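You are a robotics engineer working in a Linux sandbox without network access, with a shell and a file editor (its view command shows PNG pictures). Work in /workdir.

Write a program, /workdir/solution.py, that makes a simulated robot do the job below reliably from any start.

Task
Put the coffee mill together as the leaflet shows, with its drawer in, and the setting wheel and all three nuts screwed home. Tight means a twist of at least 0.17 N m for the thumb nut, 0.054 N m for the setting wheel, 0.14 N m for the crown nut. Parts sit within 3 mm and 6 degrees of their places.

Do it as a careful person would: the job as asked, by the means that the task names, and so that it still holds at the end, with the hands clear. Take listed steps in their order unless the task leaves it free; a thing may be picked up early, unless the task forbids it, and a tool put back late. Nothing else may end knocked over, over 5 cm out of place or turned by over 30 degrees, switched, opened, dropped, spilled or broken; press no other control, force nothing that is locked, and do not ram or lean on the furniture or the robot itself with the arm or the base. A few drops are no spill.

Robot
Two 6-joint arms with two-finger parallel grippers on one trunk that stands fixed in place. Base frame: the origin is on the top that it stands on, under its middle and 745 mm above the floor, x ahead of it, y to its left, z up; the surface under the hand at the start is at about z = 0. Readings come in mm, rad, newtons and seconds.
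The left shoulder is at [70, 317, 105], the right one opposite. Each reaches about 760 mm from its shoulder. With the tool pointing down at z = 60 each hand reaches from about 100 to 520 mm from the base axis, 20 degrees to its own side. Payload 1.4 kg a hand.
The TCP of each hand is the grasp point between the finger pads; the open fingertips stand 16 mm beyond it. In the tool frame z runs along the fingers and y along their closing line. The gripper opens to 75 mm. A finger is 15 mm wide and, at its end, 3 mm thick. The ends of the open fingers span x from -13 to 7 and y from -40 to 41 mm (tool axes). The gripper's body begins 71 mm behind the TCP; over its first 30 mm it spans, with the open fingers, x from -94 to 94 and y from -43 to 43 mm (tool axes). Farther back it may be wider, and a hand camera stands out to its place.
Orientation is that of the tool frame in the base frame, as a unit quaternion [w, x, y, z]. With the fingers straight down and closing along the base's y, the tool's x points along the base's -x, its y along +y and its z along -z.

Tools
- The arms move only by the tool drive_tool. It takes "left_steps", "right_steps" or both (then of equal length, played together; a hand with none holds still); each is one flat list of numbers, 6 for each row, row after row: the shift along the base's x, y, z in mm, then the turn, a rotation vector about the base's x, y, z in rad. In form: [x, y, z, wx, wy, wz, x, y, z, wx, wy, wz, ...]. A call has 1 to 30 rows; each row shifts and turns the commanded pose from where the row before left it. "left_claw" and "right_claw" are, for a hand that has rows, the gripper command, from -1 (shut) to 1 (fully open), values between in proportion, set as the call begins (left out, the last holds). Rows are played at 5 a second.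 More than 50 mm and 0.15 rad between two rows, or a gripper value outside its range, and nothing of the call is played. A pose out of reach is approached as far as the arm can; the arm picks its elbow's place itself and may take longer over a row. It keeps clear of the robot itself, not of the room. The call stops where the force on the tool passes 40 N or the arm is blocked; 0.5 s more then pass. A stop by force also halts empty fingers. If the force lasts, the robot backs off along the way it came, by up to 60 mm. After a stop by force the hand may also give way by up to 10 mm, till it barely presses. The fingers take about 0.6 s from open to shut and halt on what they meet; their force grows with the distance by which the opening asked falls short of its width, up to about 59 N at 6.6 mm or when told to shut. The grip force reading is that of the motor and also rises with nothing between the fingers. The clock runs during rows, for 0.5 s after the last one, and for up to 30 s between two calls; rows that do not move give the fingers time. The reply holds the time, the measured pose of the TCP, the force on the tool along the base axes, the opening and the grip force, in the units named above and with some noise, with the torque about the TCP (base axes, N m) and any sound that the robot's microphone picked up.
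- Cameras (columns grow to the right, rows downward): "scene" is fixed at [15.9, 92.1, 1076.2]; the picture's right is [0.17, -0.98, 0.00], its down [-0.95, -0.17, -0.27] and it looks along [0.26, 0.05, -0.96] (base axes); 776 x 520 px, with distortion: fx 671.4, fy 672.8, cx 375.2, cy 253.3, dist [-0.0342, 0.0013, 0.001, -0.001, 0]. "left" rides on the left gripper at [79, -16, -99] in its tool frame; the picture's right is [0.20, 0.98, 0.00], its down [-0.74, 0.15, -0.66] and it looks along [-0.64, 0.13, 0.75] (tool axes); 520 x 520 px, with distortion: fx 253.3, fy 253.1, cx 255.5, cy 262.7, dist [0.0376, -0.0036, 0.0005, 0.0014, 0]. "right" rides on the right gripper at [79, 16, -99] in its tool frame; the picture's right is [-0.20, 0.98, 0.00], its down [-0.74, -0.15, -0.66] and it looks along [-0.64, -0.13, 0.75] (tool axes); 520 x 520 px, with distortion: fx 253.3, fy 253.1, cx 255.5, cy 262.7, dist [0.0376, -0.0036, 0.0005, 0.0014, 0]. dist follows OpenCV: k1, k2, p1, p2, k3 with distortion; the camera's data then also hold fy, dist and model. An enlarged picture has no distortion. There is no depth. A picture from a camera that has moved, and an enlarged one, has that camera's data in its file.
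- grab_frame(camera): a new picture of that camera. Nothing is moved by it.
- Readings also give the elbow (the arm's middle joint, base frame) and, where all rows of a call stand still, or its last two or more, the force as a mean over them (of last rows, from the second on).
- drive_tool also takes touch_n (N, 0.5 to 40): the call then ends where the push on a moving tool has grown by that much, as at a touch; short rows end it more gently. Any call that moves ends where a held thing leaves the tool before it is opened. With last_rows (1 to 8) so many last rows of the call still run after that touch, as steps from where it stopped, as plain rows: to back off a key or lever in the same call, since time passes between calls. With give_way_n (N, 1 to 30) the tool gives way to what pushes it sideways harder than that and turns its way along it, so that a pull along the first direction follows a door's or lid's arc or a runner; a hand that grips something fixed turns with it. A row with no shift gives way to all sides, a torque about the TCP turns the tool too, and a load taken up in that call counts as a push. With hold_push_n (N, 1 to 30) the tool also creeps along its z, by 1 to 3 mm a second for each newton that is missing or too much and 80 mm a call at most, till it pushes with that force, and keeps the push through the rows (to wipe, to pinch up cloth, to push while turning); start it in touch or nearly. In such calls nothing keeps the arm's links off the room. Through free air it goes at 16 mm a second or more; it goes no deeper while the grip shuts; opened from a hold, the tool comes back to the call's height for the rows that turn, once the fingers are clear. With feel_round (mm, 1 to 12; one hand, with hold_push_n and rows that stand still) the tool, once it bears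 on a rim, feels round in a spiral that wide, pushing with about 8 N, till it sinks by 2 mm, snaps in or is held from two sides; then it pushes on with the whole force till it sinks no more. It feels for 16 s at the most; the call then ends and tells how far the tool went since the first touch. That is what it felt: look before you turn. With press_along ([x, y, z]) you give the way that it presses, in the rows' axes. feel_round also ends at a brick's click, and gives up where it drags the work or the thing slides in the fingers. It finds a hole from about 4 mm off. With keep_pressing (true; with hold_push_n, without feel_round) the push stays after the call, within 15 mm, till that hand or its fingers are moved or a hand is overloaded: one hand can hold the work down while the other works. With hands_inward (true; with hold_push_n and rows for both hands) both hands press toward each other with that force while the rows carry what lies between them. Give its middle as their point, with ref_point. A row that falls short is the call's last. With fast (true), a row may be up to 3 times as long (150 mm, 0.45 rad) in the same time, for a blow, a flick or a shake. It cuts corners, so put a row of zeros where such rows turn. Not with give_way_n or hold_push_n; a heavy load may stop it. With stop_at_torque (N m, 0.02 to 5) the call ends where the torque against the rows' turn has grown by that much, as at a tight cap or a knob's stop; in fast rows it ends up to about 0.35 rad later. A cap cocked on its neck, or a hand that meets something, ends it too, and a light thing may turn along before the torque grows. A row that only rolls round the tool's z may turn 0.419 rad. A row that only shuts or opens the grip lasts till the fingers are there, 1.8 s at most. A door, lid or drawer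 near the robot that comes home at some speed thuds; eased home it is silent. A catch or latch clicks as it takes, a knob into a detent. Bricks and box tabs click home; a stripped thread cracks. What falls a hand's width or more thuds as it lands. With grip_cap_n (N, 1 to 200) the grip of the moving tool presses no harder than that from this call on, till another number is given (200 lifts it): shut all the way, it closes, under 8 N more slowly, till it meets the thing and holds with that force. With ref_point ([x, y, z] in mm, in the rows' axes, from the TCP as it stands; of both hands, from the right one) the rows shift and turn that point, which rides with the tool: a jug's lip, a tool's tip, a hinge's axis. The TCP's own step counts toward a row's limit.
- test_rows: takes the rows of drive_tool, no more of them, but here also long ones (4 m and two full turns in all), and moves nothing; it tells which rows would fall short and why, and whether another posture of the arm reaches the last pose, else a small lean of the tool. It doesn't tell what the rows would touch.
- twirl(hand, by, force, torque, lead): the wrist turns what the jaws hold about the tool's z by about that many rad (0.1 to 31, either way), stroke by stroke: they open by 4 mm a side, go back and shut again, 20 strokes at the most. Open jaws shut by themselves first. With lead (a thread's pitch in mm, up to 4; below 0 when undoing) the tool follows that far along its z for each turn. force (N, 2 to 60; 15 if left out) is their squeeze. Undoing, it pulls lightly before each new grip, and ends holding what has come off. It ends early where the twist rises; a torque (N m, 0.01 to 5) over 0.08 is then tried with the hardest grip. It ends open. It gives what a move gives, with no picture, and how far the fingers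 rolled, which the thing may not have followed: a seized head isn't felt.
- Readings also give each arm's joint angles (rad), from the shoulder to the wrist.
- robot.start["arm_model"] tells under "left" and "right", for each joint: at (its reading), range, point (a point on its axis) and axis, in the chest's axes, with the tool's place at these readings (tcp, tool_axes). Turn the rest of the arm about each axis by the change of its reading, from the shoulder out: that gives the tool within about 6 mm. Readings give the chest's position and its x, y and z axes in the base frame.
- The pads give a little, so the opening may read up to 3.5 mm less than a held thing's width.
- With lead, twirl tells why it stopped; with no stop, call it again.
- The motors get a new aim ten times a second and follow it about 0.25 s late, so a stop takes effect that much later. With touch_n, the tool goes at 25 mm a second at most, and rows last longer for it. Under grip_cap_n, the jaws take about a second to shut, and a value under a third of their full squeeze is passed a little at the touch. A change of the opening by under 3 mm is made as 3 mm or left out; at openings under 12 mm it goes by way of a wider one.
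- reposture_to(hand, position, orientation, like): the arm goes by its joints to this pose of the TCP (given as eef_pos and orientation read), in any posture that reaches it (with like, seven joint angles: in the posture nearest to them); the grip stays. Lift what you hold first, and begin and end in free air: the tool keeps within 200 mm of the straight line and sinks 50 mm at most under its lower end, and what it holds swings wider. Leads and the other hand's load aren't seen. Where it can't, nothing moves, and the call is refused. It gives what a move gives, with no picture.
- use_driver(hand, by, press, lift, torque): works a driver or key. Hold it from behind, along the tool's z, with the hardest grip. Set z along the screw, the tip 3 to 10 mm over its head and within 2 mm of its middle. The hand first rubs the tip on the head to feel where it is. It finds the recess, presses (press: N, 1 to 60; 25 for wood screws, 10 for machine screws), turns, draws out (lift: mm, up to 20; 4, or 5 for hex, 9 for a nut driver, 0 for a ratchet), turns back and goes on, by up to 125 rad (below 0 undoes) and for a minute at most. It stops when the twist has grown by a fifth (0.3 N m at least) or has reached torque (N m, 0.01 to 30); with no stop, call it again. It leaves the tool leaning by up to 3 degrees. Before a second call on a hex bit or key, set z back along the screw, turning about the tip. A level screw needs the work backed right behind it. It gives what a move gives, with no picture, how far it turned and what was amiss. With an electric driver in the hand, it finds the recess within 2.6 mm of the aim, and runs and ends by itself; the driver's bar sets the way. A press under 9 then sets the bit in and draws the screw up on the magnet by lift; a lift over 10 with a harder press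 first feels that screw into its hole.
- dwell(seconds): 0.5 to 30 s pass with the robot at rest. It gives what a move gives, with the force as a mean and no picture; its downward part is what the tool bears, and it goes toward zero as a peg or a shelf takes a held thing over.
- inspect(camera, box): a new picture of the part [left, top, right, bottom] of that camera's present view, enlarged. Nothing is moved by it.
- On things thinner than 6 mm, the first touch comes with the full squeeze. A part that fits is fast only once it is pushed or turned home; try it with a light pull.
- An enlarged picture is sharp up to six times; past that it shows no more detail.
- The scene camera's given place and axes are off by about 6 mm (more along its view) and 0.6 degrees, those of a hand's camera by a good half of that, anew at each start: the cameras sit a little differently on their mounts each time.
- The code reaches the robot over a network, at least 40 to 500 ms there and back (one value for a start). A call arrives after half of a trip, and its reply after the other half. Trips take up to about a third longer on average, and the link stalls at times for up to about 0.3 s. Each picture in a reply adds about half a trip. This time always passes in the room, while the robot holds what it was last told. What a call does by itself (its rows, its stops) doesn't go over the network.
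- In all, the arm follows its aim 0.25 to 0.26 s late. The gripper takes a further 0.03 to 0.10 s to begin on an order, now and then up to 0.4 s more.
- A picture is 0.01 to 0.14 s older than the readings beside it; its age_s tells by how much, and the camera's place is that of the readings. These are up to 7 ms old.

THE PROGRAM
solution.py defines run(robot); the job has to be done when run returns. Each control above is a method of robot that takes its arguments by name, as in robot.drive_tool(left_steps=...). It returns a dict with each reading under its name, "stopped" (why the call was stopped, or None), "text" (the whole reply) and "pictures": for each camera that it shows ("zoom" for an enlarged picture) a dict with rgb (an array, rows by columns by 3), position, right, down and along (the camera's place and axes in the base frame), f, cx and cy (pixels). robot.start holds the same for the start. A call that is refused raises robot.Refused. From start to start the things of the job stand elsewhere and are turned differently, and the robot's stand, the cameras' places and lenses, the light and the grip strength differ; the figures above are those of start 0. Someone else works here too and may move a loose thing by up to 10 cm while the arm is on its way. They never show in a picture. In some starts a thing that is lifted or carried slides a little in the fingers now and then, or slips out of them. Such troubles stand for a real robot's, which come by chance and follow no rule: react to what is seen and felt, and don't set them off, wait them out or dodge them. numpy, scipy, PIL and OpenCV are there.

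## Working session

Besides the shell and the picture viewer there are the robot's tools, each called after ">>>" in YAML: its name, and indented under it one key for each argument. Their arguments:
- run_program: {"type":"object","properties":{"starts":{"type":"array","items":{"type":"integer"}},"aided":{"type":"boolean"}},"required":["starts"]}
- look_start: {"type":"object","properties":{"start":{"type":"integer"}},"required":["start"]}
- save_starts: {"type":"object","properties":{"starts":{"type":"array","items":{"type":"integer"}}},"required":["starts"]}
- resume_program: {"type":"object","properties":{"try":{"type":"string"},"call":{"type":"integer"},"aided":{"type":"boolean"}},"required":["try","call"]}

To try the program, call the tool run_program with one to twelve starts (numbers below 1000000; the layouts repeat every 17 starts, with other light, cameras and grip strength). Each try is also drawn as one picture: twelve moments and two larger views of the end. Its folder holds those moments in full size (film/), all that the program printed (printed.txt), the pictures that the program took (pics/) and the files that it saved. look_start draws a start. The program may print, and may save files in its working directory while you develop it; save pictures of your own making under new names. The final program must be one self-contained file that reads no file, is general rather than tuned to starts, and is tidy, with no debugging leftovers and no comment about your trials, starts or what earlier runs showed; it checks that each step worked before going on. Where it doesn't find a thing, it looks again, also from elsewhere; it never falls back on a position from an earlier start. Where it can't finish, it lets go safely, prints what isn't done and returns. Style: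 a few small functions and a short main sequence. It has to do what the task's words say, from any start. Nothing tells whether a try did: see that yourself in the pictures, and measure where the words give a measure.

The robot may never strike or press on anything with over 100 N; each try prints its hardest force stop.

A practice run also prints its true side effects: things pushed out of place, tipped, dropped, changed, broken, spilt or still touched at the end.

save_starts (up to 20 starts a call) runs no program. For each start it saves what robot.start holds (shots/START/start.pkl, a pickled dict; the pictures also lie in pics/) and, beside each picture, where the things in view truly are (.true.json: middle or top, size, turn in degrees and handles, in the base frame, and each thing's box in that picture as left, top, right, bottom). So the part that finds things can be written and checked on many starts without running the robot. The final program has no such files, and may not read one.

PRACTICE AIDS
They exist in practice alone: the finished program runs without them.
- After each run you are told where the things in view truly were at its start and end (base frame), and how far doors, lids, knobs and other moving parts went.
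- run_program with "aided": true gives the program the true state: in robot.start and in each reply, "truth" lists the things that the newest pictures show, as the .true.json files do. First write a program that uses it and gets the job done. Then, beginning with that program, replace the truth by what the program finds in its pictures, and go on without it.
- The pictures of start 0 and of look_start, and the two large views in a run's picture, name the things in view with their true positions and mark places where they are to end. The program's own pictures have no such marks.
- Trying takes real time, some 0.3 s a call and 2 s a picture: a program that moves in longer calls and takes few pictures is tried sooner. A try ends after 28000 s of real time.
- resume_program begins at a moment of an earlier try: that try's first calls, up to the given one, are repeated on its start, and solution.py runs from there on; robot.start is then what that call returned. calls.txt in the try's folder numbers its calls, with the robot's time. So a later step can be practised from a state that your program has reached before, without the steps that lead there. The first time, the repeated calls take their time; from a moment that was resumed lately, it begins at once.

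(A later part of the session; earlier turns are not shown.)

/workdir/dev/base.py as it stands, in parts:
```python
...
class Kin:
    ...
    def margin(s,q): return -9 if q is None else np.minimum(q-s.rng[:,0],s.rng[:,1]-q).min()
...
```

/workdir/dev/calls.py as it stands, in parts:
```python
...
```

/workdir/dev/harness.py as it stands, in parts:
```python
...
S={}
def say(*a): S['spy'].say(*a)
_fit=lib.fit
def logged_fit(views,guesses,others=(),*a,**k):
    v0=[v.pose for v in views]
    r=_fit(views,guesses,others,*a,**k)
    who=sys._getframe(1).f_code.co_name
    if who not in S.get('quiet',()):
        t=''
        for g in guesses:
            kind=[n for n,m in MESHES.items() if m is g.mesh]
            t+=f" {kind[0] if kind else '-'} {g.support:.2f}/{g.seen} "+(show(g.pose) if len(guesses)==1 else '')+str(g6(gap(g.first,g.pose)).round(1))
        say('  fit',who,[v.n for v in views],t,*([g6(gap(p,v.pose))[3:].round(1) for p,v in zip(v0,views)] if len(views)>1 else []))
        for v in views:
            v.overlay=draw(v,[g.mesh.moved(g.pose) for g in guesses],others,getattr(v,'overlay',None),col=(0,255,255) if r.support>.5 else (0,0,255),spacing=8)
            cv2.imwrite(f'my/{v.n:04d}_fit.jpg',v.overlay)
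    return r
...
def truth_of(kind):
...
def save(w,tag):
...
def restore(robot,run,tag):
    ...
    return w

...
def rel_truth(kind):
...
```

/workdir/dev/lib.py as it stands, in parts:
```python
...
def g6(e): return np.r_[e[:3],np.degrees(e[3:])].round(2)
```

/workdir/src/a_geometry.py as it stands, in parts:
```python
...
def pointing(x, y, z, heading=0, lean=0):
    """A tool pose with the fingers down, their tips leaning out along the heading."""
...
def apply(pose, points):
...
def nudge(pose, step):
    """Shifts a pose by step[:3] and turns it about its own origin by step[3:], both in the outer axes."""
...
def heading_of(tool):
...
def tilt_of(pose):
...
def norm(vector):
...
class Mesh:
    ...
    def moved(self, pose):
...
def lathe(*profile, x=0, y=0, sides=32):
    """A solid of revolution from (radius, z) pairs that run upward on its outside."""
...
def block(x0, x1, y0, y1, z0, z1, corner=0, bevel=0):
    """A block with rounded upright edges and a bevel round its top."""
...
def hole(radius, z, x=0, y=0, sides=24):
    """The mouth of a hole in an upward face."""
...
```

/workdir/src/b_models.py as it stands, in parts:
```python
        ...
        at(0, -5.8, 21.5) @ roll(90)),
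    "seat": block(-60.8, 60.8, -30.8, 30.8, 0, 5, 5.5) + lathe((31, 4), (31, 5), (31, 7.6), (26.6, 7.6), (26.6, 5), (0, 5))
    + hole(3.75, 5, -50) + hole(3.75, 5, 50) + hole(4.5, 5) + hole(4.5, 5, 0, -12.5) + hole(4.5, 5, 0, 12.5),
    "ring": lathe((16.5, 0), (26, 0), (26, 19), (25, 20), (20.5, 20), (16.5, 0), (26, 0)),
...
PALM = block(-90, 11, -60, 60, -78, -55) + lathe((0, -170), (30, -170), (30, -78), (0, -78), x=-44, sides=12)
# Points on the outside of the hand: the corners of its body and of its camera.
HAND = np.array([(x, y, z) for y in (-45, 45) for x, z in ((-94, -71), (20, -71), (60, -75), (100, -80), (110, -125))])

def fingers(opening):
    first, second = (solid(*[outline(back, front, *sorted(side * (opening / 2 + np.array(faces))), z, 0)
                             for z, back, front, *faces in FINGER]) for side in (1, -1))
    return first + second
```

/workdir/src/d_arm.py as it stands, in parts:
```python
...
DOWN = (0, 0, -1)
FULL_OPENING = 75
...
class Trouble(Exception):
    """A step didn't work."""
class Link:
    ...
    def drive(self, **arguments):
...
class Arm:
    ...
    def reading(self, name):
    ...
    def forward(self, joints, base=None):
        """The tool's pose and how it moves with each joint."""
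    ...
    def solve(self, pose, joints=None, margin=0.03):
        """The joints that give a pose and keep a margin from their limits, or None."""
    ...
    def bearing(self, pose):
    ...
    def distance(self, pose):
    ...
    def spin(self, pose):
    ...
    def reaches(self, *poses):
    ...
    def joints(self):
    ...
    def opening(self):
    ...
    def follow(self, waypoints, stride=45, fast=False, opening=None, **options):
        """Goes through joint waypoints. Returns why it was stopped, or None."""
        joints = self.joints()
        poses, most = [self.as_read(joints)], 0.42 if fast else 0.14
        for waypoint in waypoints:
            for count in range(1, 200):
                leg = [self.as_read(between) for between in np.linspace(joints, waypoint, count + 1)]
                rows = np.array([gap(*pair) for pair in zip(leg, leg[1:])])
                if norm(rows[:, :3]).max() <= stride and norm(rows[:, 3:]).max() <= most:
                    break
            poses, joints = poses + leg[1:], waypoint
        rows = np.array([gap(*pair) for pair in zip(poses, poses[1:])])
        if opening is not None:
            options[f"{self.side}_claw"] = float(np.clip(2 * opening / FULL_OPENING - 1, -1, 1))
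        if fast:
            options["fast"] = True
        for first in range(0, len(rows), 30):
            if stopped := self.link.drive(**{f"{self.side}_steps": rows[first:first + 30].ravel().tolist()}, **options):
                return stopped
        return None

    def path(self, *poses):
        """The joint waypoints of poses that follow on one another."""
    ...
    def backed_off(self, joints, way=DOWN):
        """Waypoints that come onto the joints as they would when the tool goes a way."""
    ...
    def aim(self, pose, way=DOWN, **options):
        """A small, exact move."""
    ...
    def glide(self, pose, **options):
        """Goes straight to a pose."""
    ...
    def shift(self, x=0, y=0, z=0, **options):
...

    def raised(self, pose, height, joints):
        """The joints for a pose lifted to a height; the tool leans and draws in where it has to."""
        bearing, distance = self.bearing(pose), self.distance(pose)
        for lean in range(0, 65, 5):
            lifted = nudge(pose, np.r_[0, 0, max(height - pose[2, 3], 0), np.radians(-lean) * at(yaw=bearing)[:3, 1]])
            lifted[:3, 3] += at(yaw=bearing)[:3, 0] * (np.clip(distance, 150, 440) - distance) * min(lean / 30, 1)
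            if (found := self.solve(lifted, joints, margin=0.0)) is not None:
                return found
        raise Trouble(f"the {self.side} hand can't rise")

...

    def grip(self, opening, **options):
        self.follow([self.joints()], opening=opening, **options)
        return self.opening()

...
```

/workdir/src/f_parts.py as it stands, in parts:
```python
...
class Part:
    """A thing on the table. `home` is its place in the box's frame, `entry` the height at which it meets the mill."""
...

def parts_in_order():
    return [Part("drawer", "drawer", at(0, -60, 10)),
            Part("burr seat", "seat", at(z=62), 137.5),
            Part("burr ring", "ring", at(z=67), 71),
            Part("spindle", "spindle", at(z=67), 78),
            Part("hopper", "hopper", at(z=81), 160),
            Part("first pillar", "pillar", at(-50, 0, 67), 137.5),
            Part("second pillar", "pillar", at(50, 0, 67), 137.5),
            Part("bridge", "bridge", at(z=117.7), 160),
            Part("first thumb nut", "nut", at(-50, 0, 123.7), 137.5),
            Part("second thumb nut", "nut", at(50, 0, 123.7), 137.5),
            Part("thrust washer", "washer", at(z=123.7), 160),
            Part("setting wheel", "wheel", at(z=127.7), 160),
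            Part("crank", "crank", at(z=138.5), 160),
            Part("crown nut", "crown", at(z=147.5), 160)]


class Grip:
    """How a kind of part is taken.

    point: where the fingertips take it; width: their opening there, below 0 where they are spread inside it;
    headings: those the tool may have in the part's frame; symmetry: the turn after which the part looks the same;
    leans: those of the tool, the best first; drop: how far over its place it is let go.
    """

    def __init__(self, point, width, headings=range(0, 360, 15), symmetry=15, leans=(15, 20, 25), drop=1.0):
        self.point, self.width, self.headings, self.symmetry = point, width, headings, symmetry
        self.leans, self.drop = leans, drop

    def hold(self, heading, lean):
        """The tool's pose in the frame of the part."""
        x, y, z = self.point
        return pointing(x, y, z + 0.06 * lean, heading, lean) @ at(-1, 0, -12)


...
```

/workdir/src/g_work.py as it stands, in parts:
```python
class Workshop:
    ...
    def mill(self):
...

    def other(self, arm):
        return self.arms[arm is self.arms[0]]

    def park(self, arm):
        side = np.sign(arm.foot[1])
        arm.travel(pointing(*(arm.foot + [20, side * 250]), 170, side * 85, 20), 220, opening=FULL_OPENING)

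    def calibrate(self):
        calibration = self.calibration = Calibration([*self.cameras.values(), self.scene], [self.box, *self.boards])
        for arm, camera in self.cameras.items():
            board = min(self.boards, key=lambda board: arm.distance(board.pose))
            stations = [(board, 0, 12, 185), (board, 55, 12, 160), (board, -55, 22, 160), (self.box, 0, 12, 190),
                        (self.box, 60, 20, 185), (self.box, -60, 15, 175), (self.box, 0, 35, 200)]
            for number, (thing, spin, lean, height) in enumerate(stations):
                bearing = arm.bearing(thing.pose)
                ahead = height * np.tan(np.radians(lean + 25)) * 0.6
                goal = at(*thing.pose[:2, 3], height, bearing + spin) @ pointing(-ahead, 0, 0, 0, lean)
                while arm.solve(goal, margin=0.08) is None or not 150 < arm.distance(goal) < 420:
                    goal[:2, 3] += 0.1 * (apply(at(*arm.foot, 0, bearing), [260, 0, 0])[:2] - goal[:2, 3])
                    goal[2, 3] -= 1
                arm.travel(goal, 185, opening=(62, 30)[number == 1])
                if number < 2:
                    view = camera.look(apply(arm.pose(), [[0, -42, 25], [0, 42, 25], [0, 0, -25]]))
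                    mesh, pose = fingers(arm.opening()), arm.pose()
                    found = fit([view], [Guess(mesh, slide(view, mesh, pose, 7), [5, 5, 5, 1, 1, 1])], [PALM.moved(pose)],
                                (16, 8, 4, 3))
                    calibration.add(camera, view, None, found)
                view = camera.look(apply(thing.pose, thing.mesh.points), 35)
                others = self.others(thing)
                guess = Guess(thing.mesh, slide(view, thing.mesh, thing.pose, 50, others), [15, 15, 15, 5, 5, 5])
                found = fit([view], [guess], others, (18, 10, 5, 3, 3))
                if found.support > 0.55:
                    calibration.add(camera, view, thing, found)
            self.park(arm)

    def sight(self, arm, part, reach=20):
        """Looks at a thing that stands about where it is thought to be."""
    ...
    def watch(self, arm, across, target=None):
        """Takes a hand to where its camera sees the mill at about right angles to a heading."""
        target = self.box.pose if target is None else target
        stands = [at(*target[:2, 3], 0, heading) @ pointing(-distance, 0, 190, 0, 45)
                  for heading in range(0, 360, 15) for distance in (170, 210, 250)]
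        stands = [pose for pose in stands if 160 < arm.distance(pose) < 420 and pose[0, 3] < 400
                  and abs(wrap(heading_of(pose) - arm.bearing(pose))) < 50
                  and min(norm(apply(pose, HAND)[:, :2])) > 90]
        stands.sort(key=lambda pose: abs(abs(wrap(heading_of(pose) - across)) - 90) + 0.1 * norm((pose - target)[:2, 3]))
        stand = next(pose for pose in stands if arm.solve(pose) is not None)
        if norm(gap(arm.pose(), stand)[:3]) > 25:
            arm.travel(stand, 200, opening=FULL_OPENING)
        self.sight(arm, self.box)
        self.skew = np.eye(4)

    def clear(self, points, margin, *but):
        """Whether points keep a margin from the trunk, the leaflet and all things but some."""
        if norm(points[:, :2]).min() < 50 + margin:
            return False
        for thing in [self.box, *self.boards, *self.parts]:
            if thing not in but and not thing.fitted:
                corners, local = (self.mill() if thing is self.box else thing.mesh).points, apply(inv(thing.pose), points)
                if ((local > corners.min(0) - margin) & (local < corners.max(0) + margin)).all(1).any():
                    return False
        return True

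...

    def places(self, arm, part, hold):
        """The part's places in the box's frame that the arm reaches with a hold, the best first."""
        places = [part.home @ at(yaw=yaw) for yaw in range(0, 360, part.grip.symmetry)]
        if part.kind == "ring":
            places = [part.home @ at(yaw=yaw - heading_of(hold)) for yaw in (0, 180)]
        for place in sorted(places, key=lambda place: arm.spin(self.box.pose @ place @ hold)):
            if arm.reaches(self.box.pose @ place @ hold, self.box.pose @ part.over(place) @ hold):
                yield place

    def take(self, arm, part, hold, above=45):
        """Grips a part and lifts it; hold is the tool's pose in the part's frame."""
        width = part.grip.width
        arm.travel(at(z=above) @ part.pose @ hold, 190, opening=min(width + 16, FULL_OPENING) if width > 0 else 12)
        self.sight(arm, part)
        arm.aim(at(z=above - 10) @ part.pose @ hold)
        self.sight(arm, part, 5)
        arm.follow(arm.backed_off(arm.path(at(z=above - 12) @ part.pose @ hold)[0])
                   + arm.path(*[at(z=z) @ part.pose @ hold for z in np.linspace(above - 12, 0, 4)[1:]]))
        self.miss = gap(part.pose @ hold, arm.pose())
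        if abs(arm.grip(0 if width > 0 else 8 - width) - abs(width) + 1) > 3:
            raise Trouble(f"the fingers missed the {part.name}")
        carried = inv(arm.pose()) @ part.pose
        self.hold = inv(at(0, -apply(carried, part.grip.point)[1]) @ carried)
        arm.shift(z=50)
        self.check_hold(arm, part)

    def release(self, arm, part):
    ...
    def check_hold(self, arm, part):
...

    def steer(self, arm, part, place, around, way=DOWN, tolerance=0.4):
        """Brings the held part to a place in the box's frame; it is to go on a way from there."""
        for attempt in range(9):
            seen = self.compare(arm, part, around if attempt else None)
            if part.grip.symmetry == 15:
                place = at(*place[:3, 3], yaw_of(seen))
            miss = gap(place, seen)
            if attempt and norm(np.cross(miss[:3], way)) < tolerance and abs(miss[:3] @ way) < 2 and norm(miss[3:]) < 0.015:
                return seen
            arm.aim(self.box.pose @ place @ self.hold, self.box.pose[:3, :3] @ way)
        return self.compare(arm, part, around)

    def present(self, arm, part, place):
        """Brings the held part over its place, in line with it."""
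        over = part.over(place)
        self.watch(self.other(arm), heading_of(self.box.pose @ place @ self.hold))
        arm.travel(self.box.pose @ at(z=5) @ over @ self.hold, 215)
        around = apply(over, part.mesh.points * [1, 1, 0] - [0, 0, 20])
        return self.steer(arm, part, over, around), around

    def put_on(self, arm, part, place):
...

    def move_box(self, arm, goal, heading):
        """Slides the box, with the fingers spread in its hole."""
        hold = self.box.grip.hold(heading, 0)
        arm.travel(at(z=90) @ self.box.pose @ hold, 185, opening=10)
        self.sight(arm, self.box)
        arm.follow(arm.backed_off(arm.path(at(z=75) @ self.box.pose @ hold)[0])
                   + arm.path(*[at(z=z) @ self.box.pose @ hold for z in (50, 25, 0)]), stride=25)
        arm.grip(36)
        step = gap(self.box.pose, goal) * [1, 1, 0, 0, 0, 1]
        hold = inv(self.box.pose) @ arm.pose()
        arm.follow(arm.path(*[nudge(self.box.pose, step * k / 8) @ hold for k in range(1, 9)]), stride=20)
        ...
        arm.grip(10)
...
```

>>> resume_program:
  try: "016_start9"
  call: 149
  aided: true

```text
start 9: the program ran to its end; ended at 495 s after 156 calls; force stops 0; side effects: none; picture: runs/017_start9/film.png
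truly, at the start (base frame, mm): mill box middle [298.0, 214.0, 69.0], turned -80.0 degrees; grounds drawer middle [275.0, 508.0, 29.0], turned -87.0 degrees; burr seat middle [288.0, 375.0, 21.0], turned 3.0 degrees; burr ring middle [417.0, 449.0, 18.0], turned -87.0 degrees; burr spindle middle [426.0, 374.0, 64.0], turned -87.0 degrees; bean hopper middle [424.0, -169.0, 24.0], turned -89.0 degrees; brass pillar middle [417.0, 551.0, 33.0], turned -87.0 degrees; brass pillar middle [419.0, 506.0, 33.0], turned -87.0 degrees; bearing bridge middle [392.0, -79.0, 19.0], turned 1.0 degrees; thrust washer middle [257.0, -81.0, 18.0], turned -89.0 degrees; mill crank middle [330.0, -17.0, 34.0], turned 1.0 degrees; thumb nut middle [243.0, -142.0, 14.0], turned -89.0 degrees; thumb nut middle [244.0, -197.0, 14.0], turned -89.0 degrees; setting wheel middle [308.0, -136.0, 13.0], turned -89.0 degrees; crown nut middle [309.0, -196.0, 17.0], turned -89.0 degrees; crank board middle [343.0, -105.0, 8.0], turned -89.0 degrees
truly, at the end (base frame, mm): mill box middle [292.0, 104.0, 69.0], turned -99.0 degrees; grounds drawer middle [277.0, 107.0, 31.0], turned -100.0 degrees; burr seat middle [300.0, 102.0, 67.0], turned -100.0 degrees; burr ring middle [430.0, 457.0, 18.0], turned -82.0 degrees; burr spindle middle [426.0, 374.0, 64.0], turned -87.0 degrees; bean hopper middle [424.0, -169.0, 24.0], turned -89.0 degrees; brass pillar middle [417.0, 551.0, 33.0], turned -87.0 degrees; brass pillar middle [419.0, 506.0, 33.0], turned -87.0 degrees; bearing bridge middle [392.0, -79.0, 19.0], turned 1.0 degrees; thrust washer middle [257.0, -81.0, 18.0], turned -89.0 degrees; mill crank middle [330.0, -17.0, 34.0], turned 1.0 degrees; setting wheel middle [308.0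, -136.0, 13.0], turned -89.0 degrees; crown nut middle [309.0, -196.0, 17.0], turned -89.0 degrees; crank board middle [343.0, -105.0, 8.0], turned -89.0 degrees; leaflet middle [604.0, 189.0, 133.0], turned -90.0 degrees; burr board middle [342.0, 450.0, 11.0], turned -87.0 degrees
```

```bash
cd /workdir && cat runs/017_start9/out.txt | cut -c1-190
```

```text
[11 t=262] A pos sd [0.4  0.37 0.58] mean [299.4 108.5 173.2] joint sd [0.07 0.09 0.22 0.21 0.07 0.1 ] creep [0.2 0.3 0. ]
[21 t=283] A+still pos sd [0.66 0.49 0.44] mean [299.5 108.4 172.8] joint sd [0.1  0.11 0.2  0.22 0.09 0.09] creep [0.  0.1 0. ]
[31 t=301] 2x pos sd [0.38 0.5  0.58] mean [299.4 108.5 173.2] joint sd [0.1  0.11 0.09 0.13 0.1  0.19] creep [0. 0. 0.]
[41 t=324] slow pos sd [0.55 0.48 0.48] mean [300.  107.9 173.2] joint sd [0.17 0.22 0.18 0.16 0.2  0.15] creep [ 0.   0.1 -0.1]
[51 t=346] ease pos sd [0.34 0.35 0.35] mean [299.6 107.7 173.4] joint sd [0.08 0.19 0.23 0.17 0.11 0.18] creep [0. 0. 0.]
[61 t=375] dither pos sd [0.36 0.65 0.67] mean [298.7 108.7 173.2] joint sd [0.05 0.11 0.22 0.13 0.09 0.06] creep [0. 0. 0.]
[71 t=392] small pos sd [0.67 0.36 0.49] mean [298.9 107.9 172.6] joint sd [0.06 0.03 0.13 0.2  0.15 0.12] creep [0.  0.  0.1]
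[88 t=413] joint 0 [-0.15 -0.15 -0.16 -0.36 -0.35 -0.38 -0.35 -0.36 -0.36 -0.17 -0.12 -0.05 -0.06  0.03  0.19  0.19]
[105 t=433] joint 1 [ 0.01  0.03  0.   -0.01 -0.32 -0.39 -0.39 -0.39 -0.39 -0.37 -0.35 -0.34 -0.34 -0.3  -0.3  -0.27]
[122 t=454] joint 2 [-0.   -0.22 -0.22 -0.23 -0.76 -0.76 -0.76 -0.75 -0.67 -0.66 -0.65 -0.64 -0.5  -0.41 -0.12  0.05]
[139 t=474] joint 3 [-0.    0.   -0.01 -0.62 -0.61 -0.62 -0.61 -0.61 -0.6  -0.6  -0.33 -0.33 -0.32 -0.32 -0.29 -0.31]
[156 t=495] joint 4 [ 0.09  0.11 -0.13 -0.14 -0.13 -0.28 -0.29 -0.28 -0.28 -0.3  -0.3  -0.28 -0.3  -0.3  -0.3  -0.01]
```

```bash
cd /workdir
ls runs/017_start9/film; sed -n '118,132p' runs/016_start9/calls.txt | cut -c1-150;  sed -n '118,132p' runs/017_start9/calls.txt | cut -c1-150; python3 mont.py a 3 520 017 'film/0[3-8]*'
```

```text
00_165s.png
01_187s.png
02_212s.png
03_224s.png
04_248s.png
05_277s.png
06_308s.png
07_344s.png
08_383s.png
09_404s.png
10_448s.png
11_495s.png
118 206.2 s drive_tool
119 206.6 s inspect
120 212.0 s drive_tool
121 212.4 s inspect
122 214.4 s drive_tool
123 214.8 s inspect
124 217.2 s drive_tool
125 219.1 s drive_tool
126 220.6 s drive_tool
127 221.2 s inspect
128 221.8 s inspect
129 226.1 s drive_tool
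130 226.5 s inspect
131 227.1 s inspect
132 229.6 s drive_tool
118 206.2 s drive_tool
119 206.6 s inspect
120 212.0 s drive_tool
121 212.4 s inspect
122 214.4 s drive_tool
123 214.8 s inspect
124 217.2 s drive_tool
125 219.1 s drive_tool
126 220.6 s drive_tool
127 221.2 s inspect
128 221.8 s inspect
129 223.9 s drive_tool
130 224.2 s inspect
131 224.8 s inspect
132 227.5 s drive_tool
```

View /workdir/v/a.png

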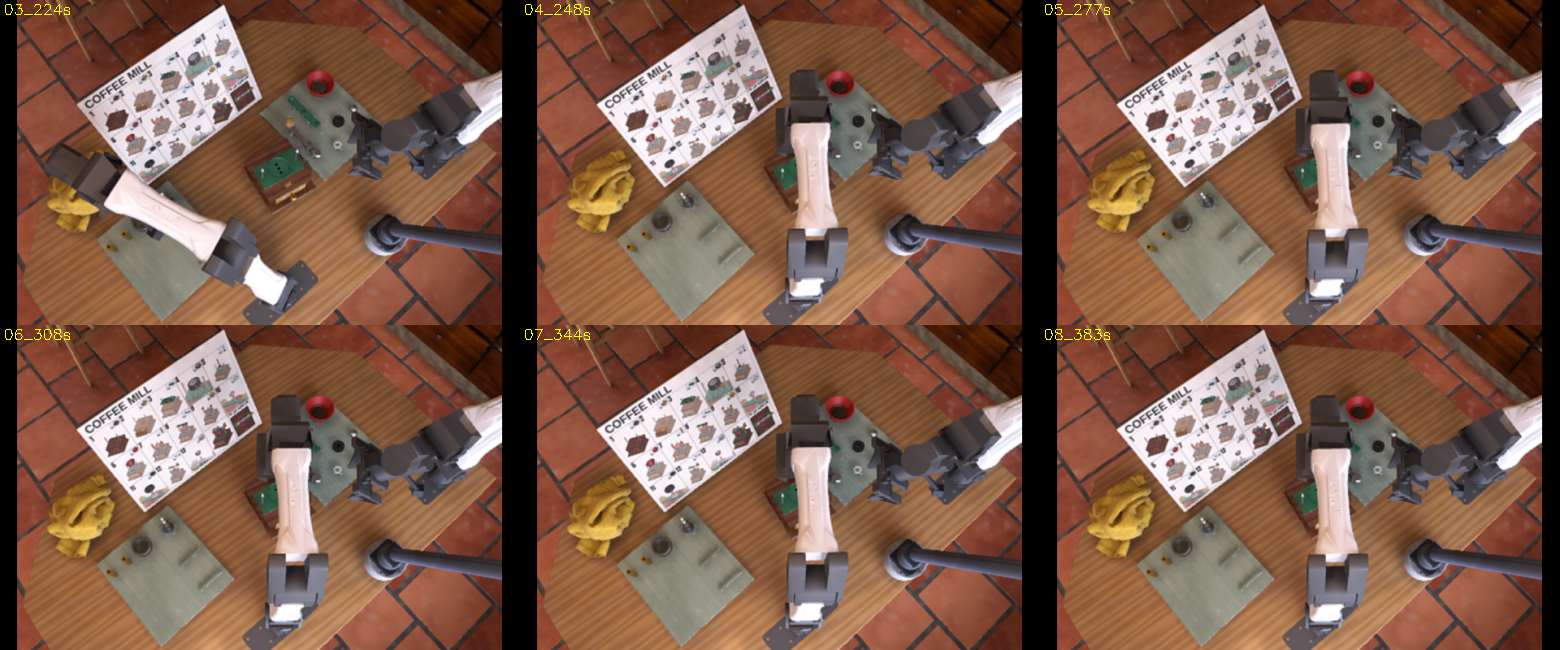

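```bash
cd /workdir
python3 - <<'E'
s=open('src/d_arm.py').read()
i=s.index('    def raised('); j=s.index('    def grip(')
s=s[:i]+'''    def raised(self, joints, lift):
        """The joints for the tool lifted by so much; it leans and draws in where it has to."""
        pose = self.forward(joints)[0]
        outward = at(yaw=self.bearing(pose))[:3, :3]
        for lean in range(0, 45, 3):
            inward = min(lean / 30, 1) * (np.clip(self.distance(pose), 150, 440) - self.distance(pose))
            lifted = nudge(pose, np.r_[outward @ [inward, 0, lift], outward @ [0, np.radians(-lean), 0]])
            if (found := self.solve(lifted, joints, margin=0.05)) is not None:
                return found
        return joints

    def travel(self, pose, relief, load=np.zeros((0, 3)), way=DOWN, **options):
        """Goes to a pose, as low as the things in the way allow; load holds the points of a held part."""
        start, end = self.joints(), self.solve(pose, margin=0.0)
        if end is None:
            raise Trouble(f"the {self.side} hand doesn't reach")
        steps = np.linspace(start, end, int(abs((end - start) * [14, 10, 10, 6, 6, 5]).max()) + 2)
        outline, poses = np.vstack([hand_points(self.opening()), load]), [self.forward(joints)[0] for joints in steps]
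        heights = np.array([pose[2, 3] + max(relief.depth(apply(pose, outline)) + 15, 0) for pose in poses])
        for order in (heights, heights[::-1]):
            order[1:] = np.maximum(order[1:], order[:-1])
        waypoints = [self.raised(joints, height - pose[2, 3]) for joints, pose, height in zip(steps, poses, heights)]
        if stopped := self.follow(waypoints + self.backed_off(end, way), **options):
            raise Trouble(f"the {self.side} hand was stopped: {stopped}")

'''+s[j:]
s=s.replace('''        for first in range(0, len(rows), 30):
            if stopped := self.link.drive(**{f"{self.side}_steps": rows[first:first + 30].ravel().tolist()}, **options):
                return stopped
        return None''','''        for first in range(0, len(rows), 30):
            if stopped := self.link.drive(**{f"{self.side}_steps": rows[first:first + 30].ravel().tolist()}, **options):
                return stopped
            if norm(self.reading("eef_pos") - poses[min(first + 30, len(rows))][:3, 3]) > 35:
                return "it fell short"
        return None''')
open('src/d_arm.py','w').write(s)

s=open('src/b_models.py').read()
i=s.index('# Points on the outside'); j=s.index('\n\n\ndef fingers')
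s=s[:i]+'''TRUNK = lathe((0, 0), (50, 0), (50, 60), (30, 60), (30, 900), (0, 900), sides=12)'''+s[j:]
s+='''

def hand_points(opening):
    """Points on the side of the hand that faces the work: its fingers, its body and its camera."""
    body = [(x, y, -71) for x in range(-94, 40, 22) for y in (-44, -22, 0, 22, 44)]
    camera = [(x, y, z) for x, z in ((55, -80), (75, -75), (95, -88), (110, -110)) for y in (-35, -12, 12, 35)]
    return np.vstack([fingers(opening).points, body, camera])


class Relief:
    """How high things stand on the table, each widened by a margin."""

    CELL, CELLS = 3, 640

    def __init__(self, meshes, margin):
        quads = np.vstack([mesh.points[mesh.quads] for mesh in meshes])
        heights = np.zeros((self.CELLS, self.CELLS), np.float32)
        for quad in quads[np.argsort(quads[..., 2].max(1))]:
            cv2.fillConvexPoly(heights, self.cells(quad), quad[:, 2].max())
        size = 2 * round(margin / self.CELL) + 1
        self.heights = cv2.dilate(heights, cv2.getStructuringElement(cv2.MORPH_ELLIPSE, (size, size)))

    def cells(self, points):
        return np.clip(np.rint(points[:, :2] / self.CELL + self.CELLS / 2), 0, self.CELLS - 1).astype(np.int32)

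    def under(self, points):
        return self.heights[tuple(self.cells(points).T[::-1])]

    def depth(self, points):
        """How deep the deepest of the points lies in the things."""
        return (self.under(points) - points[:, 2]).max()
'''
s=s.replace('"seat": block(-60.8, 60.8, -30.8, 30.8, 0, 5, 5.5) + lathe((31, 4), (31, 5), (31, 7.6), (26.6, 7.6), (26.6, 5), (0, 5))\n    + hole(3.75, 5, -50) + hole(3.75, 5, 50) + hole(4.5, 5) + hole(4.5, 5, 0, -12.5) + hole(4.5, 5, 0, 12.5),',
 '"seat": block(-60.8, 60.8, -30.8, 30.8, 0, 6, 5.5) + lathe((31, 5), (31, 6), (31, 8.7), (26.6, 8.7), (26.6, 6), (0, 6))\n    + hole(3.75, 6, -50) + hole(3.75, 6, 50) + hole(4.5, 6) + hole(4.5, 6, 0, -12.5) + hole(4.5, 6, 0, 12.5),')
open('src/b_models.py','w').write(s)

s=open('src/g_work.py').read()
s=s.replace('''    def other(self, arm):''','''    def relief(self, margin, *but):
        things = [thing for thing in self.parts + self.boards if not thing.fitted and thing not in but and thing.pose is not None]
        meshes = [thing.mesh.moved(thing.pose) for thing in things]
        return Relief([TRUNK, *meshes] + ([] if self.box in but else [self.mill().moved(self.box.pose)]), margin)

    def move(self, arm, pose, part=None, **options):
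        """Takes a hand to a pose, with a part if it holds one."""
        load = apply(inv(self.hold), part.mesh.points) if part else np.zeros((0, 3))
        arm.travel(pose, self.relief(21, part), load, **options)

    def other(self, arm):''')
s=s.replace('arm.travel(pointing(*(arm.foot + [20, side * 250]), 170, side * 85, 20), 220, opening=FULL_OPENING)','self.move(arm, pointing(*(arm.foot + [20, side * 250]), 170, side * 85, 20), opening=FULL_OPENING)')
s=s.replace('arm.travel(goal, 185, opening=(62, 30)[number == 1])','self.move(arm, goal, opening=(62, 30)[number == 1])')
s=s.replace('min(norm(apply(pose, HAND)[:, :2])) > 90','min(norm(apply(pose, hand_points(0))[:, :2])) > 80')
s=s.replace('arm.travel(stand, 200, opening=FULL_OPENING)','self.move(arm, stand, opening=FULL_OPENING)')
i=s.index('    def clear('); j=s.index('    def places(')
s=s[:i]+'''    def holds(self, arm, part, pose, relief):
        """The ways in which an arm can take a part that lies at a pose, the best first."""
        grip = part.grip
        outline = hand_points(abs(grip.width) + 16)
        for lean in grip.leans:
            holds = [grip.hold(heading, lean) for heading in grip.headings]
            for hold in sorted(holds, key=lambda hold: arm.spin(pose @ hold)):
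                if (arm.spin(pose @ hold) < 95 and relief.depth(apply(pose @ hold, outline)) < 2
                        and arm.reaches(pose @ hold, at(z=45) @ pose @ hold)):
                    yield hold

'''+s[j:]
s=s.replace('arm.travel(at(z=above) @ part.pose @ hold, 190, opening=','self.move(arm, at(z=above) @ part.pose @ hold, opening=')
s=s.replace('arm.shift(z=50)\n','arm.shift(z=30)\n')
s=s.replace('arm.travel(self.box.pose @ at(z=5) @ over @ self.hold, 215)','self.move(arm, self.box.pose @ at(z=6) @ over @ self.hold, part)')
s=s.replace('arm.travel(at(z=90) @ self.box.pose @ hold, 185, opening=10)','self.move(arm, at(z=90) @ self.box.pose @ hold, opening=10)')
s=s.replace('tolerance=0.4','tolerance=0.6')
s=s.replace('''            arm.aim(self.box.pose @ place @ self.hold, self.box.pose[:3, :3] @ way)''','''            gain = 0.6 if attempt > 1 and norm(miss[:3]) < 2.5 else 1
            arm.aim(self.box.pose @ nudge(seen, gain * gap(seen, place)) @ self.hold, self.box.pose[:3, :3] @ way)''')
s=s.replace('norm(miss[3:]) < 0.015','norm(miss[3:]) < 0.02')
s=s.replace('''    def move_box(''','''    def plan(self, arm, part, pose, relief):
        """A hold and a place with which an arm can take a part from a pose to the mill, or None."""
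        return next(((hold, place) for hold in self.holds(arm, part, pose, relief)
                     for place in self.places(arm, part, hold)), None)

    def pass_on(self, part, giver, taker):
        """Puts a part on a free spot of the table that both arms reach."""
        relief, wide = self.relief(6, part), self.relief(24, part)
        spots = [at(x, y, 0, yaw) for x in range(120, 340, 15) for y in range(-150, 151, 15) for yaw in range(0, 360, 30)]
        for hold in self.holds(giver, part, part.pose, relief):
            for spot in sorted(spots, key=lambda spot: max(arm.distance(spot) for arm in self.arms) + giver.spin(spot @ hold)):
                if (not wide.under(apply(spot, part.mesh.points)).any() and giver.reaches(spot @ hold)
                        and relief.depth(apply(spot @ hold, hand_points(abs(part.grip.width) + 16))) < 2
                        and self.plan(taker, part, spot, relief)):
                    self.park(taker)
                    self.take(giver, part, hold)
                    self.move(giver, at(z=12) @ spot @ self.hold, part)
                    self.check_hold(giver, part)
                    giver.glide(spot @ self.hold, stride=6)
                    part.pose = spot
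                    self.release(giver, part)
                    giver.shift(z=50)
                    return
        raise Trouble(f"there is no room to pass on the {part.name}")

    def fetch(self, part):
        """Takes up a part. Returns the arm that holds it and the place that it is to go to."""
        arm, other = sorted(self.arms, key=lambda arm: arm.distance(self.box.pose))
        if not self.plan(arm, part, part.pose, self.relief(6, part)):
            self.pass_on(part, other, arm)
        hold, place = self.plan(arm, part, part.pose, self.relief(6, part))
        self.park(other)
        self.take(arm, part, hold)
        return arm, place

    def move_box(''')
s=s.replace('''        self.move(arm, pointing(*(arm.foot + [20, side * 250]), 170, side * 85, 20), opening=FULL_OPENING)''','''        self.move(arm, pointing(*(arm.foot + [20, side * 250]), 170, side * 85, 20), opening=FULL_OPENING)

    def withdraw(self, arm, point):
        """Takes a hand out of the way if it is near a point."""
        if norm(apply(arm.pose(), hand_points(0))[:, :2] - point[:2]).min() < 200:
            self.move(arm, pointing(*(arm.foot + [230, 0]), 170, 0, 20), opening=FULL_OPENING)''')
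s=s.replace('self.park(taker)','self.withdraw(taker, spot[:3, 3])').replace('        self.park(other)\n        self.take(arm','        self.withdraw(other, part.pose[:3, 3])\n        self.take(arm')
open('src/g_work.py','w').write(s)

s=open('src/f_parts.py').read()
i=s.index('def parts_in_order'); j=s.index('class Grip')
s=s[:i]+'''def parts_in_order():
    return [Part("drawer", "drawer", at(0, -60, 10)),
            Part("burr seat", "seat", at(z=62), 137.5),
            Part("burr ring", "ring", at(z=68), 72),
            Part("spindle", "spindle", at(z=68.5), 79),
            Part("hopper", "hopper", at(z=82.5), 161.5),
            Part("first pillar", "pillar", at(-50, 0, 68), 137.5),
            Part("second pillar", "pillar", at(50, 0, 68), 137.5),
            Part("bridge", "bridge", at(z=118.7), 161.5),
            Part("first thumb nut", "nut", at(-50, 0, 124.7), 137.5),
            Part("second thumb nut", "nut", at(50, 0, 124.7), 137.5),
            Part("thrust washer", "washer", at(z=124.7), 161.5),
            Part("setting wheel", "wheel", at(z=128.7), 161.5),
            Part("crank", "crank", at(z=140), 161.5),
            Part("crown nut", "crown", at(z=149), 161.5)]


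'''+s[j:]
open('src/f_parts.py','w').write(s)
E
cat > solution.py <<'E'
import sys; sys.path.insert(0,'/workdir/dev')
from harness import *
def run(robot):
    w=restore(robot,'016','seat'); L,R=w.arms
    S['quiet']=('compare','sight')
    for p in w.parts[2:8]:
        say('==',p.name)
        arm,place=w.fetch(p); say('miss',g6(w.miss),arm.opening(),heading_of(w.hold),tilt_of(w.hold))
        w.put_on(arm,p,place); w.sight(R,w.box); say(rel_truth(p.kind),truth_of('box'))
        save(w,p.name.replace(' ','_'))
E
python3 - <<'E'
s=open('/workdir/dev/harness.py').read()
s=s.replace("""    if who not in S.get('quiet',()):
        t=''""","""    if True:
        t=''""").replace("        say('  fit',who","        (note if who in S.get('quiet',()) else say)('  fit',who")
s=s.replace("def say(*a): S['spy'].say(*a)","def say(*a): S['spy'].say(*a)\ndef note(*a):\n    with open('fits.txt','a') as f: print(f\"[{S['spy'].n}]\",*a,file=f)")
open('/workdir/dev/harness.py','w').write(s)
E
```

```text
(no output)
```

>>> resume_program:
  try: "016_start9"
  call: 119
  aided: true

```text
start 9: the program crashed; ended at 359 s after 94 calls; force stops 0; side effects: cm hopper is still touched; picture: runs/018_start9/film.png
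truly, at the start (base frame, mm): mill box middle [298.0, 214.0, 69.0], turned -80.0 degrees; grounds drawer middle [275.0, 508.0, 29.0], turned -87.0 degrees; burr seat middle [288.0, 375.0, 21.0], turned 3.0 degrees; burr ring middle [417.0, 449.0, 18.0], turned -87.0 degrees; burr spindle middle [426.0, 374.0, 64.0], turned -87.0 degrees; bean hopper middle [424.0, -169.0, 24.0], turned -89.0 degrees; brass pillar middle [417.0, 551.0, 33.0], turned -87.0 degrees; brass pillar middle [419.0, 506.0, 33.0], turned -87.0 degrees; bearing bridge middle [392.0, -79.0, 19.0], turned 1.0 degrees; thrust washer middle [257.0, -81.0, 18.0], turned -89.0 degrees; mill crank middle [330.0, -17.0, 34.0], turned 1.0 degrees; thumb nut middle [243.0, -142.0, 14.0], turned -89.0 degrees; thumb nut middle [244.0, -197.0, 14.0], turned -89.0 degrees; setting wheel middle [308.0, -136.0, 13.0], turned -89.0 degrees; crown nut middle [309.0, -196.0, 17.0], turned -89.0 degrees; crank board middle [343.0, -105.0, 8.0], turned -89.0 degrees
truly, at the end (base frame, mm): mill box middle [292.0, 104.0, 69.0], turned -99.0 degrees; grounds drawer middle [277.0, 107.0, 31.0], turned -100.0 degrees; burr seat middle [300.0, 103.0, 67.0], turned -100.0 degrees; burr ring middle [300.0, 103.0, 77.0], turned 171.0 degrees; burr spindle middle [300.0, 103.0, 111.0], turned -101.0 degrees; bean hopper middle [122.0, -3.0, 34.0], turned -27.0 degrees; brass pillar middle [417.0, 551.0, 33.0], turned -87.0 degrees; brass pillar middle [419.0, 506.0, 33.0], turned -87.0 degrees; bearing bridge middle [392.0, -79.0, 19.0], turned 1.0 degrees; thrust washer middle [257.0, -82.0, 18.0], turned -89.0 degrees; mill crank middle [330.0, -17.0, 34.0], turned 1.0 degrees; thumb nut middle [244.0, -197.0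, 14.0], turned -89.0 degrees; setting wheel middle [308.0, -136.0, 13.0], turned -89.0 degrees; crown nut middle [309.0, -196.0, 17.0], turned -89.0 degrees; crank board middle [343.0, -105.0, 8.0], turned -89.0 degrees
Traceback (most recent call last):
  File "solution.py", line 9, in run
    w.put_on(arm,p,place); w.sight(R,w.box); say(rel_truth(p.kind),truth_of('box'))
    ~~~~~~~~^^^^^^^^^^^^^
  File "/workdir/src/g_work.py", line 195, in put_on
    seen, around = self.present(arm, part, place)
                   ~~~~~~~~~~~~^^^^^^^^^^^^^^^^^^
  File "/workdir/src/g_work.py", line 189, in present
    self.watch(self.other(arm), heading_of(self.box.pose @ place @ self.hold))
    ~~~~~~~~~~^^^^^^^^^^^^^^^^^^^^^^^^^^^^^^^^^^^^^^^^^^^^^^^^^^^^^^^^^^^^^^^^
  File "/workdir/src/g_work.py", line 96, in watch
    self.move(arm, stand, opening=FULL_OPENING)
    ~~~~~~~~~^^^^^^^^^^^^^^^^^^^^^^^^^^^^^^^^^^
  File "/workdir/src/g_work.py", line 34, in move
    arm.travel(pose, self.relief(21, part), load, **options)
    ~~~~~~~~~~^^^^^^^^^^^^^^^^^^^^^^^^^^^^^^^^^^^^^^^^^^^^^^
  File "/workdir/src/d_arm.py", line 178, in travel
    raise Trouble(f"the {self.side} hand was stopped: {stopped}")
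lib.Trouble: the right hand was stopped: it fell short
```

```bash
cd /workdir && cat runs/018_start9/out.txt | cut -c1-190
```

```text
[0 t=207] == burr ring
[8 t=221]   fit check_hold [8]  ring 0.75/671 (418.9,453.5,24.6 yaw -87.3 tilt 1.4)[ 0.4  0.6  0.2  0.  -0.4  0.1]
[8 t=221] miss [ 0.8  -0.81  1.71  0.11  0.3   0.26] 51.0 90.22149782676384 168.5747481949037
[12 t=229]     seen (-5.02,0.72,87.2) yaw -90.4 tilt 1.2
[15 t=232]     seen (-1.63,-1.27,76.2) yaw -89.9 tilt 0.1
[18 t=235]     seen (0.50,1.40,77.2) yaw -89.6 tilt 0.4
[21 t=238]     seen (-0.00,-0.18,75.6) yaw -89.9 tilt 0.2
[24 t=240]     seen (-0.62,0.20,70.3) yaw -90.0 tilt 0.2
[27 t=242]     seen (-0.26,0.09,68.8) yaw -89.9 tilt 0.2
[30 t=247] [([-0.3, -0.4, 67.0], -90.0, 0, [67.0, 87.0])] [([292.0, 104.0, 69.0], -99.0, 0, [0.0, 138.0])]
[30 t=247] saved burr_ring call 149
[30 t=247] == spindle
[38 t=260]   fit check_hold [38]  spindle 0.70/259 (427.2,378.6,44.2 yaw -87.7 tilt 0.9)[-0.   0.4  0.8 -0.   0.1 -0.1]
[38 t=260] miss [-0.42 -0.68  2.73 -0.05 -0.65 -0.29] 9.0 89.76607266641207 164.2412126948112
[43 t=270]     seen (-4.03,1.57,94.1) yaw 0.4 tilt 0.9
[46 t=272]     seen (-0.88,-0.41,83.6) yaw 0.8 tilt 0.6
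[49 t=275]     seen (0.98,0.78,82.0) yaw 1.0 tilt 0.3
[52 t=278]     seen (0.70,0.29,82.1) yaw 0.3 tilt 0.2
[55 t=281]     seen (0.53,-0.46,82.6) yaw 0.9 tilt 0.3
[58 t=284]     seen (1.22,-0.97,82.7) yaw 0.4 tilt 0.5
[61 t=287]     seen (0.41,-0.18,83.0) yaw 0.4 tilt 0.2
[64 t=289]     seen (-0.11,-0.74,74.8) yaw 0.2 tilt 0.2
[67 t=292]     seen (-0.10,-0.68,69.5) yaw 0.0 tilt 0.2
[70 t=296] [([-0.3, -0.4, 69.5], -2.0, 0, [59.0, 162.0])] [([292.0, 104.0, 69.0], -99.0, 0, [0.0, 138.0])]
[70 t=296] saved spindle call 189
[70 t=296] == hopper
[79 t=319]   fit check_hold [79]  hopper 0.82/553 (422.4,-175.0,24.0 yaw -89.0 tilt 1.8)[ 2.8  0.5 -0.5  0.7 -0.4  0.6]
[81 t=324]   fit check_hold [81]  hopper 0.79/572 (122.8,3.2,23.7 yaw -29.6 tilt 2.2)[ 0.   0.1 -0.1  0.4 -0.1  0.5]
[93 t=354]   fit check_hold [93]  hopper 0.40/569 (126.6,-7.0,18.9 yaw -30.2 tilt 1.4)[ 0.9 -3.3  0.6 -1.9 -1.8 -0.3]
[93 t=354] miss [-1.18 -1.05  2.14 -0.04 -0.24 -0.09] 34.1 -44.36551308722501 167.02435230030517
[94 t=359]    >> drive_tool None right hand out of reach, approached as far as the arm can: row 16 (row 16: the arm would meet the other arm; short by 18.0 mm and 0.052 rad)
```

```bash
cd /workdir && tail -9 runs/018_start9/fits.txt | cut -c1-160; python3 dev/calls.py 018 71 94 | cut -c1-190; python3 mont.py a 4 400 018 'my/007[2-9]_fit.jpg' 'my/00[89]?_fit.jpg'
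```

```text
[58]   fit compare [57, 58]  spindle 0.65/294 [-0.1 -0.1 -0.1 -0.1  0.3  0.5] - 0.76/1437 [ 0.1 -0.  -0.  -0.   0.   0.1] [ 0. -0. -0.] [-0.  0.  0.]
[61]   fit compare [60, 61]  spindle 0.62/295 [ 0.1  0.1  0.1  0.1 -0.2  0. ] - 0.77/1435 [ 0.1  0.2  0.   0.1 -0.  -0.1] [-0.  0.  0.] [ 0.1 -0.  -0. ]
[64]   fit compare [63, 64]  spindle 0.73/282 [ 0.2 -0.  -0.1  0.   0.  -0.3] - 0.76/1483 [ 0.4 -0.3 -0.  -0.  -0.1 -0. ] [ 0.  0. -0.] [ 0. -0.  0.]
[67]   fit compare [66, 67]  spindle 0.72/281 [ 0.1  0.  -0.1  0.   0.  -0.2] - 0.74/1488 [-0.1 -0.1 -0.2  0.1  0.  -0.1] [-0. -0.  0.] [ 0.  -0.  -0.1]
[70]   fit sight [70]  - 0.82/889 (305.7,106.0,0.8 yaw -99.7 tilt 0.4)[-0.3  0.6  0.1  0.5  0.1  1. ]
[73]   fit sight [73]  hopper 0.78/619 (425.6,-172.1,7.3 yaw -89.7 tilt 0.1)[ 0.6  0.1 -0.7  0.  -0.1 -0.1]
[75]   fit sight [75]  hopper 0.77/790 (425.4,-172.2,7.3 yaw -89.6 tilt 0.1)[ 0.6  0.2 -0.7  0.1 -0.1  0.1]
[87]   fit sight [87]  hopper 0.77/600 (125.1,-9.0,3.1 yaw -29.8 tilt 0.4)[-0.9  1.6  3.1 -0.4  0.   0.2]
[89]   fit sight [89]  hopper 0.75/793 (124.5,-9.1,3.1 yaw -29.8 tilt 0.6)[-0.7  1.5  3.1 -0.6  0.1  0. ]
71 t301 l 14 [-10.  190.1 -22.6] [ 0. -1. 13.] {'left_claw': 1.0} p [288.6, 298.4, 166.7] F [2.8, 0.2, 1.2] T [-0.01, 0.03, 0.05] w 75.0 0.0 
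72 t306 r 18 [ 166.1 -108.9 -121.9] [-24.  22. -57.] {'right_claw': -0.68} p [423.6, -166.4, 77.8] F [0.0, 1.0, 1.5] T [0.0, 0.05, -0.05] w 12.5 0.0 
74 t309 r 3 [ -0.9  -2.7 -16.7] [-0.  1. -0.]  p [422.9, -169.5, 59.1] F [-0.7, 1.0, 0.5] T [-0.02, 0.06, 0.0] w 12.5 0.0 
76 t311 r 6 [ -0.4   0.5 -33. ] [-0. -0. -0.]  p [423.0, -169.3, 26.5] F [-0.1, -1.1, 1.3] T [-0.05, -0.01, 0.02] w 12.5 0.0 
77 t317 r 1 [0. 0. 0.] [0. 0. 0.] {'right_claw': 0.12} p [423.9, -169.2, 26.7] F [-0.7, 0.9, 2.4] T [-0.1, 0.06, 0.0] w 34.9 0.0 
78 t319 r 2 [ 0.  -0.2 30. ] [-0. -0. -0.]  p [418.6, -171.8, 43.2] F [-1.1, 0.6, -2.0] T [0.02, -0.04, -0.08] w 34.9 0.1 
80 t324 r 19 [-307.8  166.2   -7.7] [ 2. -1. 59.]  p [113.6, -3.3, 47.1] F [-1.2, -0.2, 0.4] T [-0.02, 0.0, 0.0] w 35.0 0.0 
82 t327 r 4 [ -3.   -2.  -23.5] [-2.  1. -0.]  p [110.6, -6.0, 22.9] F [0.2, 0.5, 1.8] T [-0.02, -0.1, 0.0] w 35.0 0.0 
83 t328 r 1 [0. 0. 0.] [0. 0. 0.] {'right_claw': -0.41} p [110.8, -5.1, 22.5] F [0.9, 0.1, 0.5] T [-0.01, 0.0, 0.01] w 22.2 0.1 
84 t329 r 3 [ 0.8 -1.  50. ] [ 0. -0. -0.]  p [111.3, -9.4, 64.9] F [0.5, 1.2, -1.5] T [0.07, 0.0, 0.02] w 22.2 0.0 
85 t335 r 24 [ 180.8 -287.8  104.1] [  3.  -5. -74.] {'right_claw': 1.0} p [292.7, -294.1, 176.3] F [1.2, 1.6, 0.5] T [0.02, 0.02, -0.02] w 74.9 0.0 
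86 t342 l 25 [-176.8 -286.8 -103. ] [  1.   3. -75.] {'left_claw': -0.68} p [110.1, 8.5, 68.9] F [-0.1, -2.2, 1.2] T [0.02, 0.02, 0.05] w 11.7 0.0 
88 t344 l 3 [  5.5  -5.7 -15.8] [1. 0. 0.]  p [116.9, 3.2, 51.8] F [-2.6, 3.3, 0.3] T [-0.02, -0.03, 0.03] w 11.7 0.1 
90 t347 l 6 [ -2.5  -0.2 -33.4] [ 0. -0. -0.]  p [113.3, 2.0, 20.5] F [-1.4, -1.0, 2.4] T [0.05, 0.0, 0.02] w 11.7 0.0 
91 t353 l 1 [0. 0. 0.] [0. 0. 0.] {'left_claw': 0.12} p [117.2, 2.5, 20.5] F [0.8, 0.6, 2.5] T [0.14, -0.02, 0.0] w 34.1 0.1 
92 t354 l 2 [ 0.5 -0.3 29.8] [-0.  0.  0.]  p [116.3, 6.5, 38.9] F [0.8, -0.8, -1.9] T [-0.02, -0.07, -0.01] w 34.1 0.1 
94 t359 r 22 [-111.7  276.9   15.6] [ 10. -20.  46.] {'right_claw': 1.0} p [239.3, -72.4, 184.7] F [1.1, 1.4, 1.4] T [0.01, 0.0, 0.03] w 74.9 0.0 
```

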